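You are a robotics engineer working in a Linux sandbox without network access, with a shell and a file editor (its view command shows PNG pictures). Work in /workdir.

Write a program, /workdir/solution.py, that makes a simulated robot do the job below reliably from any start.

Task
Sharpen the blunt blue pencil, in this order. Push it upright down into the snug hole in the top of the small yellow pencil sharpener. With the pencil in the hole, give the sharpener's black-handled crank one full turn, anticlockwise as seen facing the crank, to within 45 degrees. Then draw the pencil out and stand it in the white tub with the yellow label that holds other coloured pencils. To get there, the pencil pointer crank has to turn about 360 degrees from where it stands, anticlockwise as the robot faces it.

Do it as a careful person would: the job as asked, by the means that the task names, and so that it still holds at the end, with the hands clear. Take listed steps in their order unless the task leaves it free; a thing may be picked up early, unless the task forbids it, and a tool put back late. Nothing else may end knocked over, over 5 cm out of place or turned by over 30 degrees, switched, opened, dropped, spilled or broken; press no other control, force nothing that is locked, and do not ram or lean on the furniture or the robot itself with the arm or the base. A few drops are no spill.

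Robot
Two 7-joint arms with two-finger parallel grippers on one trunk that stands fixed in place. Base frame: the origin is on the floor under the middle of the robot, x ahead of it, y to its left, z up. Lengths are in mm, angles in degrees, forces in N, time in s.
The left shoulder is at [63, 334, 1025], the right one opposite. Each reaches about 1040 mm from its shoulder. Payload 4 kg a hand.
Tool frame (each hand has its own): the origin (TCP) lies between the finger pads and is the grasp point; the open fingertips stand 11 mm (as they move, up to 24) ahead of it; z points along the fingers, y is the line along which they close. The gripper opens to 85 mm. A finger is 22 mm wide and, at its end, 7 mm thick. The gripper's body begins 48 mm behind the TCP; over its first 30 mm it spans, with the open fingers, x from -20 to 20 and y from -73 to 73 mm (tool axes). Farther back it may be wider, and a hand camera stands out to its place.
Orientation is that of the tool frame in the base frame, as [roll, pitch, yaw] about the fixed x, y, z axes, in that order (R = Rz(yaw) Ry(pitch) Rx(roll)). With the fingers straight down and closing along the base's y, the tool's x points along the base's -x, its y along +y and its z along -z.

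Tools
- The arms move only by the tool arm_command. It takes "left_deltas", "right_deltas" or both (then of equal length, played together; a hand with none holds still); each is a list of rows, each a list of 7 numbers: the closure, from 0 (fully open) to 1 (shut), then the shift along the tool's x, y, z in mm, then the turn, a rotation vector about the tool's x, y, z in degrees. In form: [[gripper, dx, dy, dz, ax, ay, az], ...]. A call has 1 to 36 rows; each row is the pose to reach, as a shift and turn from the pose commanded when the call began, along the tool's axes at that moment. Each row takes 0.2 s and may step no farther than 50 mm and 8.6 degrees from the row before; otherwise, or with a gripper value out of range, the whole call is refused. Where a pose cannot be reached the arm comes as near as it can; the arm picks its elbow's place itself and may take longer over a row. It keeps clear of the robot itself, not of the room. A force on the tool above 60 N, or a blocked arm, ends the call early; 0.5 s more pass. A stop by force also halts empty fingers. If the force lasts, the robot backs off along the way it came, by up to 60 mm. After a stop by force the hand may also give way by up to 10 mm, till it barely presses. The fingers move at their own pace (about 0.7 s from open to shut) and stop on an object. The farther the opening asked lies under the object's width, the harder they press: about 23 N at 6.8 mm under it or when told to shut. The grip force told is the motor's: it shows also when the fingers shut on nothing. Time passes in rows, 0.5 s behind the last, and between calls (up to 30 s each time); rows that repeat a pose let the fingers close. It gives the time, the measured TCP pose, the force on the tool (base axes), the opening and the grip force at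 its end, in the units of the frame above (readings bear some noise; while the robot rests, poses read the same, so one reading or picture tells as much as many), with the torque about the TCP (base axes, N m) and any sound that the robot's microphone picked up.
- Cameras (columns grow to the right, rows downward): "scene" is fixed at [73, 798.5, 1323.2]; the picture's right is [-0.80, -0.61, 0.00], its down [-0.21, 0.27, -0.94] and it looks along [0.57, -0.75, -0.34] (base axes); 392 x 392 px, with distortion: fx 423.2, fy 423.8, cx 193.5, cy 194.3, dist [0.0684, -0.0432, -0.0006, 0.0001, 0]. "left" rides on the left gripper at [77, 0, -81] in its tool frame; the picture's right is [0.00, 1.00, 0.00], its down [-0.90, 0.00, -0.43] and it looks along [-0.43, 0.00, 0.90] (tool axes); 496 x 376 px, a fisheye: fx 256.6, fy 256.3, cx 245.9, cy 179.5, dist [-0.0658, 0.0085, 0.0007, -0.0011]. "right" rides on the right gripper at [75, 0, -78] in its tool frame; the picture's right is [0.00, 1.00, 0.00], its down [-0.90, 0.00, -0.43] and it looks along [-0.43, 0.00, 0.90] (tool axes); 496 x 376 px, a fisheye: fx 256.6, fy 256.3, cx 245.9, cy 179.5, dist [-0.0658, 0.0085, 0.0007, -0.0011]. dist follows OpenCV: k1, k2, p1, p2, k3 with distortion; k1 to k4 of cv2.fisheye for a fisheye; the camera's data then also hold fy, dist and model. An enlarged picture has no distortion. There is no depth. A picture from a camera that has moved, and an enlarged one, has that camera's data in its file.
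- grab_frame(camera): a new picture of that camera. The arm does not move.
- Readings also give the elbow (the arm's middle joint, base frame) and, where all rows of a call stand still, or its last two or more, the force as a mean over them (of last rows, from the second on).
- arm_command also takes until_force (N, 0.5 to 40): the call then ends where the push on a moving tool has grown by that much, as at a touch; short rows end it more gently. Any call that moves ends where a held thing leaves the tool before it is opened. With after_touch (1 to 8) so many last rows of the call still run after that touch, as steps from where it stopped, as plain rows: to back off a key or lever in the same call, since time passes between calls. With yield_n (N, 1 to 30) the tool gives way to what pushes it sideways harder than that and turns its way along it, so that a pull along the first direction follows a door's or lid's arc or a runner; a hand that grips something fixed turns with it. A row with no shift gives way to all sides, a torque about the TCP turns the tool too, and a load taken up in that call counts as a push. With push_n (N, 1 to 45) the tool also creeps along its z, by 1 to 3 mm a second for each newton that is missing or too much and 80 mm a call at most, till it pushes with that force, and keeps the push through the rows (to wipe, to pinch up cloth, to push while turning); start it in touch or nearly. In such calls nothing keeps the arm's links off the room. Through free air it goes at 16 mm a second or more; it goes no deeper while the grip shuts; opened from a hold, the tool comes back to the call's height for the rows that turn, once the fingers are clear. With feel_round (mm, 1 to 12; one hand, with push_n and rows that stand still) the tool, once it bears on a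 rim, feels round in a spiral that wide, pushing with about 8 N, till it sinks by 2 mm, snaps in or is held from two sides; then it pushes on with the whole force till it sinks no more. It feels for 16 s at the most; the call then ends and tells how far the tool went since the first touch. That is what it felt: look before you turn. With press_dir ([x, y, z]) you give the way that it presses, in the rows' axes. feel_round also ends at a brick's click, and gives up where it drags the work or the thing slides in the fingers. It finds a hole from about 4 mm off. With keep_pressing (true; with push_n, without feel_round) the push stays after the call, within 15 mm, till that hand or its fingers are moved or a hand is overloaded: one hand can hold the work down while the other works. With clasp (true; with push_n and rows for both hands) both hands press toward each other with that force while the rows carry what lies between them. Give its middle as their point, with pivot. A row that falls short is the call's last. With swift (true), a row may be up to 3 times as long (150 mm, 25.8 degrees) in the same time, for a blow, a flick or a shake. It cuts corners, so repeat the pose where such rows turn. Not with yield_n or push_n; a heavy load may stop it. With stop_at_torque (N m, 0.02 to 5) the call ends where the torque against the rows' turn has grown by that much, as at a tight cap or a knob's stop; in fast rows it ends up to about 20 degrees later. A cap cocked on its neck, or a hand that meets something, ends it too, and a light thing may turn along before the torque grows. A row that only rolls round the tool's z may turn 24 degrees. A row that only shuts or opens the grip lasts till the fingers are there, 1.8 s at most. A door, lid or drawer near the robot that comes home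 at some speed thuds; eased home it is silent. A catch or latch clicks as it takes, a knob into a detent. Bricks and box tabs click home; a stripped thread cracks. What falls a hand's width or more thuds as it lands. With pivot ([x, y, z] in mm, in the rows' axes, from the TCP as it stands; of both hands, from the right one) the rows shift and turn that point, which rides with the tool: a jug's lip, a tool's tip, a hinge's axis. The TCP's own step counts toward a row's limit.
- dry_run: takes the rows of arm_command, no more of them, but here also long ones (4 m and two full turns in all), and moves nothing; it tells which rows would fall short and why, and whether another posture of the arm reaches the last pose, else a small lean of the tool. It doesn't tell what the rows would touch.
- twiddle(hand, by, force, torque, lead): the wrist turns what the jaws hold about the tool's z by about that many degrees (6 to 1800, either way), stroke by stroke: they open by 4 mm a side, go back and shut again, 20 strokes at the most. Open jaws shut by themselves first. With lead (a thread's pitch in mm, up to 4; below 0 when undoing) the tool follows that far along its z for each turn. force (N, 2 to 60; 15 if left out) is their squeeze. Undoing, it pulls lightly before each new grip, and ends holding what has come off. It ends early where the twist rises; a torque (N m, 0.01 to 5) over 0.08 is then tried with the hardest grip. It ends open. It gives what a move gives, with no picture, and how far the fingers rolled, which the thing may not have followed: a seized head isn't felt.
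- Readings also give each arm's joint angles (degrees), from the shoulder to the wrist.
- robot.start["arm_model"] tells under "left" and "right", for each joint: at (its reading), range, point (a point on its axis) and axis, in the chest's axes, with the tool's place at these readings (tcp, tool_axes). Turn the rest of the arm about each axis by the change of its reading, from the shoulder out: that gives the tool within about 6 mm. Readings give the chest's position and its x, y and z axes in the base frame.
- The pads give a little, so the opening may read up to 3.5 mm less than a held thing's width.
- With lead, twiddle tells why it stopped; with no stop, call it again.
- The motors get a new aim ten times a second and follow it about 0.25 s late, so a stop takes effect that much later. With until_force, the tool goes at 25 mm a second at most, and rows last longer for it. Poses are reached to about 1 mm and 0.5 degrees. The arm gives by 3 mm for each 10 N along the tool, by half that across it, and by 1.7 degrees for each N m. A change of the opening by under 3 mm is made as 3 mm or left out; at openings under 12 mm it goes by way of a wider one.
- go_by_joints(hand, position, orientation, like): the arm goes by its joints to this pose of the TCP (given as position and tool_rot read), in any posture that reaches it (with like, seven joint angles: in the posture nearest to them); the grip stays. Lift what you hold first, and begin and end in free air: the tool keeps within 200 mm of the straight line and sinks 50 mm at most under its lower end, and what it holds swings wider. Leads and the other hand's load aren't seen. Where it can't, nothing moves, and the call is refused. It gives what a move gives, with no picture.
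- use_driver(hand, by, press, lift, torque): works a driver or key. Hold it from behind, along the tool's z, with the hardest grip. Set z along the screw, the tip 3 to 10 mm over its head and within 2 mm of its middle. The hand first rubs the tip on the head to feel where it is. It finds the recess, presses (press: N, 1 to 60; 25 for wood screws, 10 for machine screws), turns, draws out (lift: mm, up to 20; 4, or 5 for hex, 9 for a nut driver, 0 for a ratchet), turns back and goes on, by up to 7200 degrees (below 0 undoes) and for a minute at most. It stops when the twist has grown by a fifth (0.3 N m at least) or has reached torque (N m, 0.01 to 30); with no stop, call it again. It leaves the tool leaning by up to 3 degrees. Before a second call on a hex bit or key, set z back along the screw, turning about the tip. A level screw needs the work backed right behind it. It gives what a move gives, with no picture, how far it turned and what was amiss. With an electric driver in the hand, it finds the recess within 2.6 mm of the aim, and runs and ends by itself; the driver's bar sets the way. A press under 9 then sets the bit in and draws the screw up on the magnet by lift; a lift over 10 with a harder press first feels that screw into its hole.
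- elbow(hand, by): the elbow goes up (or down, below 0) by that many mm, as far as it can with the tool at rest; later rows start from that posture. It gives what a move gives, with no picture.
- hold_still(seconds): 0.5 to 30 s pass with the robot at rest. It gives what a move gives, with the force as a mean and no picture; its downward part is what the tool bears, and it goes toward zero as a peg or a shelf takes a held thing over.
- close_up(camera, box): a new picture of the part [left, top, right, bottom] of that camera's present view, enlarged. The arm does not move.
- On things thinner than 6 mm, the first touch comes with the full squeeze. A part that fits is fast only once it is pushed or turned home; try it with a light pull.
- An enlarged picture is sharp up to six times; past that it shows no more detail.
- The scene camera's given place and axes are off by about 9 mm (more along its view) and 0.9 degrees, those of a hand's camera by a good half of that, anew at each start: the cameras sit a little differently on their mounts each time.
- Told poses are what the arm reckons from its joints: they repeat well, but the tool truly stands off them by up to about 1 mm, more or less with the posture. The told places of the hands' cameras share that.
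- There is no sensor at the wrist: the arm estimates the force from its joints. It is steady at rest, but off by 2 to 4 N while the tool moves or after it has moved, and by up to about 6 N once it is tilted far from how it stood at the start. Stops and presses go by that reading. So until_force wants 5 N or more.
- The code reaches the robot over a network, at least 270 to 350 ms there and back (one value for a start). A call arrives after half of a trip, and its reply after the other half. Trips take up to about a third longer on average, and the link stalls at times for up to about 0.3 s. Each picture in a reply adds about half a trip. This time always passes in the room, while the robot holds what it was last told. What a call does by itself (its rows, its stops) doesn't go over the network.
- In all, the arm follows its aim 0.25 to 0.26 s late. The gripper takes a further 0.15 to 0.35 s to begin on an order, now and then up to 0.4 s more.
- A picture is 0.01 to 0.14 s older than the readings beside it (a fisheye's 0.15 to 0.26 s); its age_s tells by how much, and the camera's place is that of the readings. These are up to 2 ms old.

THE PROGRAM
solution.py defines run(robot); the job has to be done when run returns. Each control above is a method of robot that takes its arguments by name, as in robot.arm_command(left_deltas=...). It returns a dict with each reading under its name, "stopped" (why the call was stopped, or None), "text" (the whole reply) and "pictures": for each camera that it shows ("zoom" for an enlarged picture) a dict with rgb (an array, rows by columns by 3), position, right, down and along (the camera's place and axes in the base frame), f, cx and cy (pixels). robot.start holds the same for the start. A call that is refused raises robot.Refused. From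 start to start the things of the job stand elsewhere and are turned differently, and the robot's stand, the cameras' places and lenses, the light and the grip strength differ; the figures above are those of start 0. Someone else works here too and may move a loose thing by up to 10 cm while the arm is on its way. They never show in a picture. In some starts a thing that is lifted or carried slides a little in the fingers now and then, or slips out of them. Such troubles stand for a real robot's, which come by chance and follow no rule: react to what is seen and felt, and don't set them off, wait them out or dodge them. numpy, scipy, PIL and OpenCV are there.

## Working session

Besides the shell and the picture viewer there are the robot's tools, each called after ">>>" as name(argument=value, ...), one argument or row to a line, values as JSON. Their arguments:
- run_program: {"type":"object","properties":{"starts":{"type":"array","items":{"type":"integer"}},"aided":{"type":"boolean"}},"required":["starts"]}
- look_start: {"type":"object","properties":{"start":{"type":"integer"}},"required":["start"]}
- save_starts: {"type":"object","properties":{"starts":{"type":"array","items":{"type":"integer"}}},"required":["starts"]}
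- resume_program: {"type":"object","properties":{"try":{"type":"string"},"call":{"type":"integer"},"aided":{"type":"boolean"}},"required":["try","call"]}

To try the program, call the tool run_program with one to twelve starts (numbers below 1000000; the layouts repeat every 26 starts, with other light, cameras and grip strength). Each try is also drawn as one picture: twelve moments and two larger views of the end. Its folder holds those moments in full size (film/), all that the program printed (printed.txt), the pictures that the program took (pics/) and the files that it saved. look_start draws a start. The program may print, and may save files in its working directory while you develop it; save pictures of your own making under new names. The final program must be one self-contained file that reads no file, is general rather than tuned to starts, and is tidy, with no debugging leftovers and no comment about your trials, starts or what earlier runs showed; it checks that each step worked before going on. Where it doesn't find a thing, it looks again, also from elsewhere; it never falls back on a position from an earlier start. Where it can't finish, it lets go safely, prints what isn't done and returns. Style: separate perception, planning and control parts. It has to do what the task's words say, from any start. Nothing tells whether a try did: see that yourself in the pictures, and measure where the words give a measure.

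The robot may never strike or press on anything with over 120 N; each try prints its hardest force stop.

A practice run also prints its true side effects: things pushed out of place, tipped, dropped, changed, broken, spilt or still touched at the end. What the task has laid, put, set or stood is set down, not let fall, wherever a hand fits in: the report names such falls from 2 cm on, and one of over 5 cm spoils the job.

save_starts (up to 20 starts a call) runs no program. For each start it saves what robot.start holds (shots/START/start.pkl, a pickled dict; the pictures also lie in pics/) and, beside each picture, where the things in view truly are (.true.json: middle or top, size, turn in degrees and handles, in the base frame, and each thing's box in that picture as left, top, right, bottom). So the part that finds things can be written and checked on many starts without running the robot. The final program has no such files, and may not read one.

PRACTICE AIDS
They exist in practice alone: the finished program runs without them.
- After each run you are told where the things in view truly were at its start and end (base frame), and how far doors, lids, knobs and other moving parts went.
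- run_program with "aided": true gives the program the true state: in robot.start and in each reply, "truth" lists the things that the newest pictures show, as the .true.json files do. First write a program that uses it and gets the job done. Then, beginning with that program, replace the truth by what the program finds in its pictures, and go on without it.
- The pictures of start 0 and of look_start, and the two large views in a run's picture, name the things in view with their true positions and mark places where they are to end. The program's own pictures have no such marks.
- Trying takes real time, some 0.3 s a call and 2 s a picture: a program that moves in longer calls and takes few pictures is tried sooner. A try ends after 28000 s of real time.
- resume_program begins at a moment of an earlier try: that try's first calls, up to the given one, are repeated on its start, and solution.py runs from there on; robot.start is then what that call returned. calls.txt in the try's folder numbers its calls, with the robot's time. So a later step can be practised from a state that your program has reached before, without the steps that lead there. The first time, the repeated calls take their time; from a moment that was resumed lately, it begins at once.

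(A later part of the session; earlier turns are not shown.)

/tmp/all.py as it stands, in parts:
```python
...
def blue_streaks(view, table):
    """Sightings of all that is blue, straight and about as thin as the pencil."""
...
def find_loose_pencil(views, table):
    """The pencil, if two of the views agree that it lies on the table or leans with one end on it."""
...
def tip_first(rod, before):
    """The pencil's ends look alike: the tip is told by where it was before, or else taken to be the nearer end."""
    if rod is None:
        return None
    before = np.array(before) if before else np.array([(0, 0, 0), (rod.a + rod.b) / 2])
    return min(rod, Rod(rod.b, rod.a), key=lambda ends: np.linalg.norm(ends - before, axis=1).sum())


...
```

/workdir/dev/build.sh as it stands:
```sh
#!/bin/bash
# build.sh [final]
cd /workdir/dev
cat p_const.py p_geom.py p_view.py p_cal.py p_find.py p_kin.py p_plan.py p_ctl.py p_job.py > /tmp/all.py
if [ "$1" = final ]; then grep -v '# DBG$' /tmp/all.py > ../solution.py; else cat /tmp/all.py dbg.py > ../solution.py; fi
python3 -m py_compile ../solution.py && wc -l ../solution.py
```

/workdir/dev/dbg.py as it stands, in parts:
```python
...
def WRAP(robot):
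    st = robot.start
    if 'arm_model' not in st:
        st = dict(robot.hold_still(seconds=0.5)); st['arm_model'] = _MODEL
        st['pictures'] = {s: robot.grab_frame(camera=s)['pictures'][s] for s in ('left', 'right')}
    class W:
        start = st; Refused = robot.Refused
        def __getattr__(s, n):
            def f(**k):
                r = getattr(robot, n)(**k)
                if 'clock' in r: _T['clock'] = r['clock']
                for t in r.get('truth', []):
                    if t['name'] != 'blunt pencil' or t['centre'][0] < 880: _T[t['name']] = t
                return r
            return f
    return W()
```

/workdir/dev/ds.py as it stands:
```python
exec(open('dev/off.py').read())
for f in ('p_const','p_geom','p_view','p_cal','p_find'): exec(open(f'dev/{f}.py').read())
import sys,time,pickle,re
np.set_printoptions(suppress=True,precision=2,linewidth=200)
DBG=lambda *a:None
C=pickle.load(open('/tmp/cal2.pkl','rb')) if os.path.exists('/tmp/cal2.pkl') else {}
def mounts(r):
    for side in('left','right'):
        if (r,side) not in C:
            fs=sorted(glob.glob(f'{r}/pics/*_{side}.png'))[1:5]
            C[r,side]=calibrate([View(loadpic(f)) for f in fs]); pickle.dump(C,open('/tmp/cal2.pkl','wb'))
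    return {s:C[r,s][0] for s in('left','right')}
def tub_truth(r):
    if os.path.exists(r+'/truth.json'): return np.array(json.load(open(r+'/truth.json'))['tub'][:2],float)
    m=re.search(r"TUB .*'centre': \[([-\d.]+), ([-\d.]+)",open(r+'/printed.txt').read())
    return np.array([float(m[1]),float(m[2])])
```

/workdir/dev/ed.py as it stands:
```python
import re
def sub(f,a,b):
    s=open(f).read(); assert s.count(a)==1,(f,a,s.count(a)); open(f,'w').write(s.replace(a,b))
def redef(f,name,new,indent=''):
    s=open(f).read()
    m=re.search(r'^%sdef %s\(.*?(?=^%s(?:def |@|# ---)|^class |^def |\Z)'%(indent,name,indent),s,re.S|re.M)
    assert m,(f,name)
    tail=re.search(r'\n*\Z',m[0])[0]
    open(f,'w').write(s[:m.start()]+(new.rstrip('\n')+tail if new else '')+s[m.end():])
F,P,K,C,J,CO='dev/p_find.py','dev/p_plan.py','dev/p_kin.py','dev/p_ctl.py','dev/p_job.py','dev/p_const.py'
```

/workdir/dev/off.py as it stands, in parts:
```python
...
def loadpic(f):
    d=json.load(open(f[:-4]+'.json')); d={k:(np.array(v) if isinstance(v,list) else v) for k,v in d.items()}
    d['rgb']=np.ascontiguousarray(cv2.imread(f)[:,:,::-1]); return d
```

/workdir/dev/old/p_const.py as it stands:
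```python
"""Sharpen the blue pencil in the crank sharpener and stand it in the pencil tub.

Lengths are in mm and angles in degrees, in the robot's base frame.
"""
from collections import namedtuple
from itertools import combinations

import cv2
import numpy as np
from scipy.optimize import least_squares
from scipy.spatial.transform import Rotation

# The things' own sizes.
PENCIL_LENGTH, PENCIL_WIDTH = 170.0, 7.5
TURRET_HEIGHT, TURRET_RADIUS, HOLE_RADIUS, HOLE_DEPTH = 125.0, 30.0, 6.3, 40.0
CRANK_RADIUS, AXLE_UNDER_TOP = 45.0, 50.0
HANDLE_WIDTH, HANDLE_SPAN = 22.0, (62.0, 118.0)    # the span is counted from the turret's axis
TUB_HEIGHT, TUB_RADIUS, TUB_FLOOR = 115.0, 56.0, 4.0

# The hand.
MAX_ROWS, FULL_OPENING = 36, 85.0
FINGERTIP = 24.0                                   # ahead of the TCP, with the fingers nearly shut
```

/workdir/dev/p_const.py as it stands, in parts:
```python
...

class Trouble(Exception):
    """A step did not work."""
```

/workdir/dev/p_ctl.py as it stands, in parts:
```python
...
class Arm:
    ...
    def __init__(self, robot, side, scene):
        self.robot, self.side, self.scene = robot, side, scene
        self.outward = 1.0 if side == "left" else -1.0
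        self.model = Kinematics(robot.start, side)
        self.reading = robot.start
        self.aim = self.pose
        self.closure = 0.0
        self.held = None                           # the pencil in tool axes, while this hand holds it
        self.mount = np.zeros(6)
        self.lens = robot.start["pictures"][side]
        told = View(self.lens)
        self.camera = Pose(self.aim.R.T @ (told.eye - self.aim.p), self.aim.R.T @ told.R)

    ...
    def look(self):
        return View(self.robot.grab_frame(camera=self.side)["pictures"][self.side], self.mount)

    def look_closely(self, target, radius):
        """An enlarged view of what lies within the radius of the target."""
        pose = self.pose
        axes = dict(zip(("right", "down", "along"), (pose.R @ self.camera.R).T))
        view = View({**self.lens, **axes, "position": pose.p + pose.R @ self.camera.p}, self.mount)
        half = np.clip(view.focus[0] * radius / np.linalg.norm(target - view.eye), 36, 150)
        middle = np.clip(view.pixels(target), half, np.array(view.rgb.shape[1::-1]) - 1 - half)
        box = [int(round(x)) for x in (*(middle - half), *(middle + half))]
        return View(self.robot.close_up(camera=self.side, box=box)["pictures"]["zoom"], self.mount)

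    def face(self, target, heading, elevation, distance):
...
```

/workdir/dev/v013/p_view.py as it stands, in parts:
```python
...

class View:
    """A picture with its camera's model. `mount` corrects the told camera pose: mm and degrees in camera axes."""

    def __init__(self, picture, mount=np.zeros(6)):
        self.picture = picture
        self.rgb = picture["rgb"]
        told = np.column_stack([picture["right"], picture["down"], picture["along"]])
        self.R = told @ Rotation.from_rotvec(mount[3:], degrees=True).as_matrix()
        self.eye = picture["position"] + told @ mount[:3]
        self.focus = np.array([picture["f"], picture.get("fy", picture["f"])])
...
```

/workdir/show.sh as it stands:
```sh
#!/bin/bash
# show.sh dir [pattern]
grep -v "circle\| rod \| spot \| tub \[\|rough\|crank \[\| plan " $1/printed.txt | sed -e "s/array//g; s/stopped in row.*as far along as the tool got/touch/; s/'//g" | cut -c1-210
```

View /workdir/start0/pics/000_left.png

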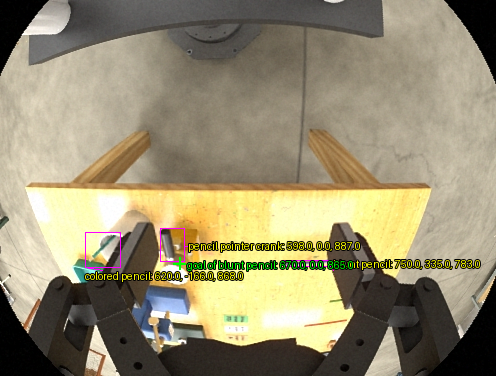

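```bash
cd /workdir && cat > /tmp/e.py <<'E'
exec(open('dev/ed.py').read())
sub('dev/p_view.py','''class View:
''','''def colour_gains(rgb):
    """The gains that take out a camera's colour cast, from a picture that shows mostly grey things."""
    lit = rgb[(rgb.min(axis=-1) > 25) & (rgb.max(axis=-1) < 250)].astype(float)
    return LAMPLIT_GREY / np.median(lit / lit[:, 1:2], axis=0)


def balanced(picture, gains):
    return {**picture, "rgb": np.minimum(picture["rgb"] * gains, 255).astype(np.uint8)}


class View:
''')
sub(CO,'''

class Trouble''','''
LAMPLIT_GREY = np.array([1.02, 1.0, 0.9])          # the colour tests are made for pictures in which grey shows so


class Trouble''')
sub(C,'''        told = View(self.lens)
''','''        self.gains = colour_gains(self.lens["rgb"])
        told = View(self.lens)
''')
sub(C,'''        return View(self.robot.grab_frame(camera=self.side)["pictures"][self.side], self.mount)
''','''        return View(balanced(self.robot.grab_frame(camera=self.side)["pictures"][self.side], self.gains), self.mount)
''')
sub(C,'''        return View(self.robot.close_up(camera=self.side, box=box)["pictures"]["zoom"], self.mount)
''','''        picture = self.robot.close_up(camera=self.side, box=box)["pictures"]["zoom"]
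        return View(balanced(picture, self.gains), self.mount)
''')
E
python3 /tmp/e.py; sed -n 28,36p dev/p_const.py; cat > dev/t9.py <<'E'
exec(open('dev/ds.py').read())
for r in sorted(glob.glob('runs/013_*'))+sorted(glob.glob('runs/012_*')):
    M=mounts(r)
    G={s:colour_gains(loadpic(sorted(glob.glob(f'{r}/pics/*_{s}.png'))[0])['rgb']) for s in M}
    views=[View(balanced(loadpic(f),G[s]),M[s]) for s in('left','right') for f in sorted(glob.glob(f'{r}/pics/*_{s}.png'))[1:5]]
    t=time.time(); rod=tip_first(find_loose_pencil(views,780.),None); t=time.time()-t
    print(r,G['left'],rod and (rod.a,rod.b),'%.1f'%t,[[int(np.linalg.norm(s.b-s.a)) for s in blue_streaks(v,780.)] for v in views])
    print('   ',[round(float(max(sp(v,780.).score for v in views)),2) for sp in (spot_turret,spot_tub)])
E
python3 dev/t9.py
```

```text
LOOSE_GRIP = 26.0                                  # the opening in which the crank's handle turns freely

LAMPLIT_GREY = np.array([1.02, 1.0, 0.9])          # the colour tests are made for pictures in which grey shows so


class Trouble(Exception):
    """A step did not work."""


runs/013_start1 [0.98 1.   1.03] (array([698.43, 249.22, 783.75]), array([698.67, 419.22, 783.75])) 1.4 [[166], [166], [167], [166, 50], [], [], [], [59]]
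    [1.99, 2.06]
runs/013_start2 [0.98 1.   1.01] (array([749.18, 248.84, 783.75]), array([749.9 , 418.84, 783.75])) 1.5 [[164], [165], [160], [165], [], [], [], [96]]
    [1.97, 2.03]
runs/013_start3 [1.   1.   0.98] (array([749.99, 299.08, 783.75]), array([750.44, 469.08, 783.75])) 1.3 [[124], [163], [117], [166], [], [], [], [57]]
    [1.93, 2.23]
runs/013_start4 [0.96 1.   1.04] (array([747.71, 249.93, 783.75]), array([746.92, 419.93, 783.75])) 1.4 [[165], [167], [139], [167], [], [], [], [77]]
    [1.96, 2.19]
runs/013_start5 [1.   1.   1.02] (array([749.9 , 199.31, 783.75]), array([750.47, 369.31, 783.75])) 1.2 [[164], [165], [166], [167], [], [], [78], [79]]
    [1.83, 1.91]
runs/013_start6 [0.86 1.   1.14] (array([750.53, 251.1 , 783.75]), array([750.21, 421.1 , 783.75])) 1.2 [[164], [165], [153], [166], [], [], [], []]
    [1.91, 2.44]
runs/013_start7 [1.02 1.   1.01] (array([700.96, 300.68, 783.75]), array([701.44, 470.68, 783.75])) 1.3 [[166], [166], [146], [167, 50], [], [], [], []]
    [1.92, 2.1]
runs/013_start8 [0.96 1.   1.08] (array([700.67, 249.57, 783.75]), array([700.71, 419.57, 783.75])) 1.1 [[166], [167], [167], [167, 53, 64], [], [], [], [59]]
    [1.97, 2.24]
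runs/012_start12 [0.98 1.   1.04] (array([700.27, 199.89, 783.75]), array([700.83, 369.89, 783.75])) 1.1 [[165], [164], [166], [166], [], [], [], [74]]
    [1.98, 1.49]
runs/012_start18 [1.01 1.   1.  ] (array([749.19, 249.93, 783.75]), array([749.67, 419.93, 783.75])) 1.2 [[161], [167], [161], [167, 56], [], [], [], [83]]
    [1.95, 1.77]
runs/012_start24 [0.99 1.   0.99] (array([748.93, 249.86, 783.75]), array([749.53, 419.85, 783.75])) 1.1 [[164], [166], [160], [167], [], [], [], [91]]
    [1.93, 2.34]
runs/012_start9 [0.97 1.   1.01] (array([699.4 , 250.02, 783.75]), array([699.41, 420.02, 783.75])) 1.1 [[164], [164], [166], [166], [], [], [], [73]]
    [1.95, 1.96]
```

```bash
cd /workdir && dev/build.sh
```

```text
1352 ../solution.py
```

>>> resume_program(
  try="013_start5",
  call=76,
  aided=true,
)

```text
start 5: the program crashed; ended at 144 s after 0 calls; force stops 0; side effects: none; picture: runs/014_start5/film.png
truly, at the start (base frame, mm): blunt pencil middle [750.0, 285.0, 783.0], turned 180.0 degrees; pencil pointer hole top [670.0, -50.0, 865.0], turned 180.0 degrees; pencil pointer crank middle [598.0, -50.0, 887.0], turned to 0.0 degrees (shut 0.0, open 360.0); table pencils top [661.0, -415.0, 784.0], turned 56.0 degrees
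truly, at the end (base frame, mm): blunt pencil middle [790.0, 19.0, 783.0], turned 55.0 degrees; pencil pointer hole top [670.0, -50.0, 865.0], turned 180.0 degrees; pencil pointer crank middle [598.0, -50.0, 887.0], turned to 0.0 degrees (shut 0.0, open 360.0); table pencils top [661.0, -415.0, 784.0], turned 56.0 degrees; eyelet press lever middle [874.0, -111.0, 1026.0], turned to -0.0 degrees (shut 0.0, open 65.0); colored pencil middle [625.0, -391.0, 868.0], turned -124.0 degrees; colored pencil middle [699.0, -397.0, 863.0], turned 116.0 degrees; colored pencil middle [702.0, -418.0, 861.0], turned 86.0 degrees; eyelet press ram middle [910.0, -130.0, 914.0], slid to -0.0 (shut 0.0, open 20.0); pencil tub middle [661.0, -415.0, 838.0], turned 56.0 degrees; colored pencil middle [679.0, -453.0, 863.0], turned 26.0 degrees
truly, parts that move: pencil pointer crank turns from 0 (shut) to 360 (open) degrees: 0 at the start, 0 to 0 on the way, 0 at the end; eyelet press lever turns from 0 (shut) to 65 (open) degrees: -0 at the start, -0 to -0 on the way, -0 at the end; eyelet press ram slides from 0 (shut) to 20 (open) mm: -0 at the start, -0 to -0 on the way, -0 at the end
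Traceback (most recent call last):
  File "solution.py", line 1315, in run
    job = Job(robot)
  File "solution.py", line 989, in __init__
    self.left, self.right = self.arms = [Arm(robot, side, self.scene) for side in ("left", "right")]
                                         ~~~^^^^^^^^^^^^^^^^^^^^^^^^^
  File "solution.py", line 849, in __init__
    self.lens = robot.start["pictures"][side]
                ~~~~~~~~~~~~~~~~~~~~~~~^^^^^^
KeyError: 'left'
```

```bash
cd /workdir && python3 - <<'E'
exec(open('dev/ed.py').read())
sub('dev/dbg.py',"""    if 'arm_model' not in st:
        st = dict(robot.hold_still(seconds=0.5)); st['arm_model'] = _MODEL
""","""    if st['clock'] > 1:
        global colour_gains
        colour_gains = lambda rgb: np.ones(3)
        model = st.get('arm_model', _MODEL)
        st = dict(robot.hold_still(seconds=0.5)); st['arm_model'] = model
""")
E
dev/build.sh
```

```text
1355 ../solution.py
```

>>> resume_program(
  try="013_start5",
  call=76,
  aided=true,
)

```text
start 5: the program ran to its end; ended at 558 s after 234 calls; force stops 0; side effects: none; picture: runs/015_start5/film.png
truly, at the start (base frame, mm): blunt pencil middle [750.0, 285.0, 783.0], turned 180.0 degrees; pencil pointer hole top [670.0, -50.0, 865.0], turned 180.0 degrees; pencil pointer crank middle [598.0, -50.0, 887.0], turned to 0.0 degrees (shut 0.0, open 360.0); table pencils top [661.0, -415.0, 784.0], turned 56.0 degrees
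truly, at the end (base frame, mm): blunt pencil middle [639.0, -426.0, 858.0], turned -56.0 degrees; pencil pointer hole top [670.0, -50.0, 865.0], turned 180.0 degrees; pencil pointer crank middle [598.0, -52.0, 887.0], turned to 357.5 degrees (shut 0.0, open 360.0); table pencils top [662.0, -415.0, 784.0], turned 56.0 degrees; colored pencil middle [626.0, -390.0, 868.0], turned -124.0 degrees; colored pencil middle [680.0, -452.0, 863.0], turned 26.0 degrees; colored pencil middle [700.0, -396.0, 863.0], turned 116.0 degrees; colored pencil middle [703.0, -418.0, 861.0], turned 86.0 degrees; pencil tub middle [662.0, -415.0, 838.0], turned 56.0 degrees
truly, parts that move: pencil pointer crank turns from 0 (shut) to 360 (open) degrees: 0 at the start, -1.6 to 357.5 on the way, 357.5 at the end; eyelet press lever turns from 0 (shut) to 65 (open) degrees: -0 at the start, -0 to -0 on the way, -0 at the end; eyelet press ram slides from 0 (shut) to 20 (open) mm: -0 at the start, -0 to -0 on the way, -0 at the end; seal embosser lever turns from 0 (shut) to 65 (open) degrees: -0 at the start, -0 to -0 on the way, -0 at the end; seal embosser ram slides from 0 (shut) to 12 (open) mm: -0 at the start, -0 to -0 on the way, -0 at the end
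.95  894.73] [  0.  24.  27.  30.  33. 144. 147. 150. 291. 294. 297. 354. 357.] []
  434.3 TUB [ 661.36 -415.95  894.73] | true {'centre': [661.0, -415.0, 838.0], 'tilt': 0, 'foot_top_z': [780.0, 895.0]}
  434.3 plan to turn the crank 8 -7.14
  434.3 cranking right [578.01 -51.91 903.52] [ 0.77 -0.   -0.64]
  452.9 crank 44.86 26.4 [0.7, -2.8, 1.2] [-1.21 -0.91  0.13]
  459.1 crank 139.01 21.6 [-0.4, 6.5, 4.1] [-1.41  3.29  3.14]
  465.1 crank 223.25 26.4 [1.9, 3.0, 0.5] [-1.21 -0.54  0.59]
  471.1 crank 317.4 21.6 [-0.6, 0.9, -9.2] [-1.21 -0.59 -4.32]
  476.7 crank 362.0 26.4 [0.2, -2.5, 0.4] [-1.11 -1.15 -0.75]
  495.4 HOLE [671.84 -51.49 904.75] | true {'top': [670.0, -50.0, 865.0]}
  495.4 rod 255 257 [0.04 0.27] 0.0 130.5 7.0
  495.4 rod 244 247 [0.06 3.35] 0.0 126.0 7.5
  495.4 STANDING Rod(a=array([670.8 , -47.55, 908.27]), b=array([ 664.46,  -43.46, 1033.92])) | true {'centre': [666.0, -47.0, 950.0], 'tilt': 177, 'foot_top_z': [865.0, 1035.0]}
  495.4 crank rough 0 7.67
  495.4 rod 104 104 [0.   2.01] 0.0 55.0 20.0
  495.4 rod 110 112 [0.   1.61] 0.0 55.0 19.8
  495.4 crank [ 0.09 -2.28] [ 0.13  0.06 -0.13 -0.07]
  495.4 CRANK -2.28 358.53 | true {'centre': [598.0, -52.0, 887.0], 'now': 357.5}
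  505.5 width 7.9
  511.4 plan to stand the pencil in the tub 93 -49.17
  511.4 standing [ 668.29 -411.95  783.73] [-0.32 -0.19  0.93] [ 0.44  0.23 -0.87]
  517.6 stayed Spot(score=np.float32(1.0480328), at=array([ 663.74, -416.28,  894.73]))
  523.3 stayed Spot(score=np.float32(1.289415), at=array([ 663.87, -416.37,  894.73]))
  531.5 stop right stopped in row 15 (right hand): the force on the tool changed by as much as was asked; the commanded pose now lies on the row's line, as far along as the tool got [ 664.5 -414.6  945.5] [-0.3, 0.6, 2.3]
  532.7 FLOOR True -1.03 | true {'centre': [667.0, -414.0, 869.0], 'tilt': 180, 'foot_top_z': [784.0, 954.0]}
  532.7 stayed Spot(score=np.float32(1.0147535), at=array([ 664.91, -415.52,  894.73]))
  546.7 spot spot_tub 2.16 [ 663.58 -415.46  894.73]
  546.7 circle [ 662.05 -414.97  894.73] 58.14 0.91
  546.7 tub [ 662.05 -414.97  894.73] [  0.  24.  27.  30.  33. 144. 147. 150. 201. 204. 207. 210. 291. 294. 297. 354. 357.] [201. 204. 207. 210.]
  546.7 TUB [ 662.05 -414.97  894.73] | true {'centre': [662.0, -415.0, 838.0], 'tilt': 0, 'foot_top_z': [780.0, 895.0]}
  553.2 JOINTS right [-51.6   5.5 -46.9  92.8   2.1  58.3   5.2] [-9.43  2.84 -0.62 93.47 -4.3  59.02 10.24]
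The pencil is sharpened and stands in the tub.
```

```bash
cd /workdir && ./show.sh runs/015_start5 | head -50
```

```text
  165.3 cal [  1.04  -1.62   4.99   0.26  -0.22   0.32 779.16] 768 1542 0.48 [227, 224, 236, 233, 284, 338]
  169.7 JOINTS left [23.2  2.1 34.  94.6 -6.7 59.  12.8] [-7.5   2.81  1.46 93.49 -4.47 59.05 10.41]
  192.0 cal [ -4.82   5.32   3.4   -0.13   0.3    0.17 780.3 ] 583 1579 0.52 [298, 178, 231, 225, 317, 330]
  206.7 TUB [ 661.4  -416.25  894.73] | true {centre: [661.0, -415.0, 838.0], tilt: 0, foot_top_z: [780.0, 895.0]}
  221.5 HOLE [671.84 -51.49 904.75] | true {top: [670.0, -50.0, 865.0]}
  221.5 STANDING None | true {centre: [790.0, 19.0, 783.0], tilt: 90, foot_top_z: [778.0, 789.0]}
  221.5 CRANK -0.8 0.0 | true {centre: [598.0, -50.0, 887.0], now: 0.0}
  265.1 LYING Rod(a=([722.75,  67.06, 783.48]), b=([862.36, -29.94, 783.48])) | true {centre: [790.0, 19.0, 783.0], tilt: 90, foot_top_z: [778.0, 789.0]}
  265.1 pick left 67.8 [748.49  49.17 807.02] [ 0.41 -0.29 -0.87] [ 0.71 -0.49  0.5 ] Rod(a=([108.31,   0.  ,  89.71]), b=([-38.92,   0.  ,   4.71]))
  275.8 AGAIN Rod(a=([860.62, -32.42, 783.5 ]), b=([721.46,  65.23, 783.49])) | true {centre: [790.0, 19.0, 783.0], tilt: 90, foot_top_z: [778.0, 789.0]}
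  284.2 stop left touch [748.4  47.5 806.3] [-2.0, -0.8, 0.0]
  285.5 touch [747.3  47.8 806.3] [746.98  47.01 807.03]
  288.8 width 7.9
  288.8 pinched Rod(a=([109.21,   0.  ,  89.68]), b=([-38.16,   0.  ,   4.94]))
  296.9 stop left stopped in row 10 (left hand): the held thing left the tool; the commanded pose is now the measured one [727.7  57.3 982.8] [1.7, 0.5, -0.1]
Trouble: the left hand was stopped on its way
  313.3 TUB [ 661.59 -416.15  894.73] | true {centre: [661.0, -415.0, 838.0], tilt: 0, foot_top_z: [780.0, 895.0]}
  328.2 HOLE [671.84 -51.49 904.75] | true {top: [670.0, -50.0, 865.0]}
  328.2 STANDING None | true {centre: [685.0, 102.0, 783.0], tilt: 90, foot_top_z: [778.0, 789.0]}
  328.2 CRANK -0.49 0.32 | true {centre: [598.0, -50.0, 887.0], now: 0.0}
  340.8 LYING Rod(a=([738.13,  35.02, 783.48]), b=([631.51, 167.43, 783.48])) | true {centre: [685.0, 102.0, 783.0], tilt: 90, foot_top_z: [778.0, 789.0]}
  340.8 pick left 9.2 [680.43 106.68 804.78] [ 0.  0. -1.] [ 0.63 -0.78  0.  ] Rod(a=([92. , -0. , 21.3]), b=([-78. ,  -0. ,  21.3]))
  345.3 AGAIN Rod(a=([737.  ,  34.12, 783.48]), b=([630.84, 166.89, 783.48])) | true {centre: [685.0, 102.0, 783.0], tilt: 90, foot_top_z: [778.0, 789.0]}
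  353.8 stop left touch [679.5 105.5 804.1] [1.5, -2.4, 1.3]
  355.1 touch [679.7 105.3 804.1] [679.53 105.96 804.78]
  358.4 width 7.9
  358.4 pinched Rod(a=([90.51,  0.  , 21.3 ]), b=([-79.48,  -0.  ,  21.9 ]))
  382.4 HELD [ 2.3  -2.19 30.81] [-0.01  0.    1.  ] [ 3.17 -2.97 -1.34] | true {centre: [672.0, -53.0, 1021.0], tilt: 180, foot_top_z: [936.0, 1106.0]}
  391.2 HELD [ 0.73  0.35 17.97] [0. 0. 1.] [ 0.53 -0.82 -0.47] | true {centre: [671.0, -50.0, 1009.0], tilt: 180, foot_top_z: [924.0, 1094.0]}
  399.2 stop left touch [659.9 -29.6 956. ] [0.7, -2.2, -0.4]
  400.5 DEPTH 40.53 | true {centre: [671.0, -51.0, 950.0], tilt: 179, foot_top_z: [865.0, 1035.0]}
  412.4 JOINTS left [-33.5   4.  -26.9  92.5  -1.2  59.6   7.1] [-10.82   2.91  -2.06  93.39  -4.19  59.03  10.15]
  429.3 HOLE [671.84 -51.49 904.75] | true {top: [670.0, -50.0, 865.0]}
  429.3 STANDING Rod(a=([671.18, -48.18, 908.98]), b=([ 665.12,  -43.99, 1033.68])) | true {centre: [666.0, -47.0, 950.0], tilt: 177, foot_top_z: [865.0, 1035.0]}
  429.3 CRANK -0.54 0.26 | true {centre: [598.0, -50.0, 887.0], now: 0.0}
  434.3 TUB [ 661.36 -415.95  894.73] | true {centre: [661.0, -415.0, 838.0], tilt: 0, foot_top_z: [780.0, 895.0]}
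  434.3 cranking right [578.01 -51.91 903.52] [ 0.77 -0.   -0.64]
  452.9 crank 44.86 26.4 [0.7, -2.8, 1.2] [-1.21 -0.91  0.13]
  459.1 crank 139.01 21.6 [-0.4, 6.5, 4.1] [-1.41  3.29  3.14]
  465.1 crank 223.25 26.4 [1.9, 3.0, 0.5] [-1.21 -0.54  0.59]
  471.1 crank 317.4 21.6 [-0.6, 0.9, -9.2] [-1.21 -0.59 -4.32]
  476.7 crank 362.0 26.4 [0.2, -2.5, 0.4] [-1.11 -1.15 -0.75]
  495.4 HOLE [671.84 -51.49 904.75] | true {top: [670.0, -50.0, 865.0]}
  495.4 STANDING Rod(a=([670.8 , -47.55, 908.27]), b=([ 664.46,  -43.46, 1033.92])) | true {centre: [666.0, -47.0, 950.0], tilt: 177, foot_top_z: [865.0, 1035.0]}
  495.4 CRANK -2.28 358.53 | true {centre: [598.0, -52.0, 887.0], now: 357.5}
  505.5 width 7.9
  511.4 standing [ 668.29 -411.95  783.73] [-0.32 -0.19  0.93] [ 0.44  0.23 -0.87]
  517.6 stayed Spot(score=np.float32(1.0480328), at=([ 663.74, -416.28,  894.73]))
  523.3 stayed Spot(score=np.float32(1.289415), at=([ 663.87, -416.37,  894.73]))
  531.5 stop right touch [ 664.5 -414.6  945.5] [-0.3, 0.6, 2.3]
```

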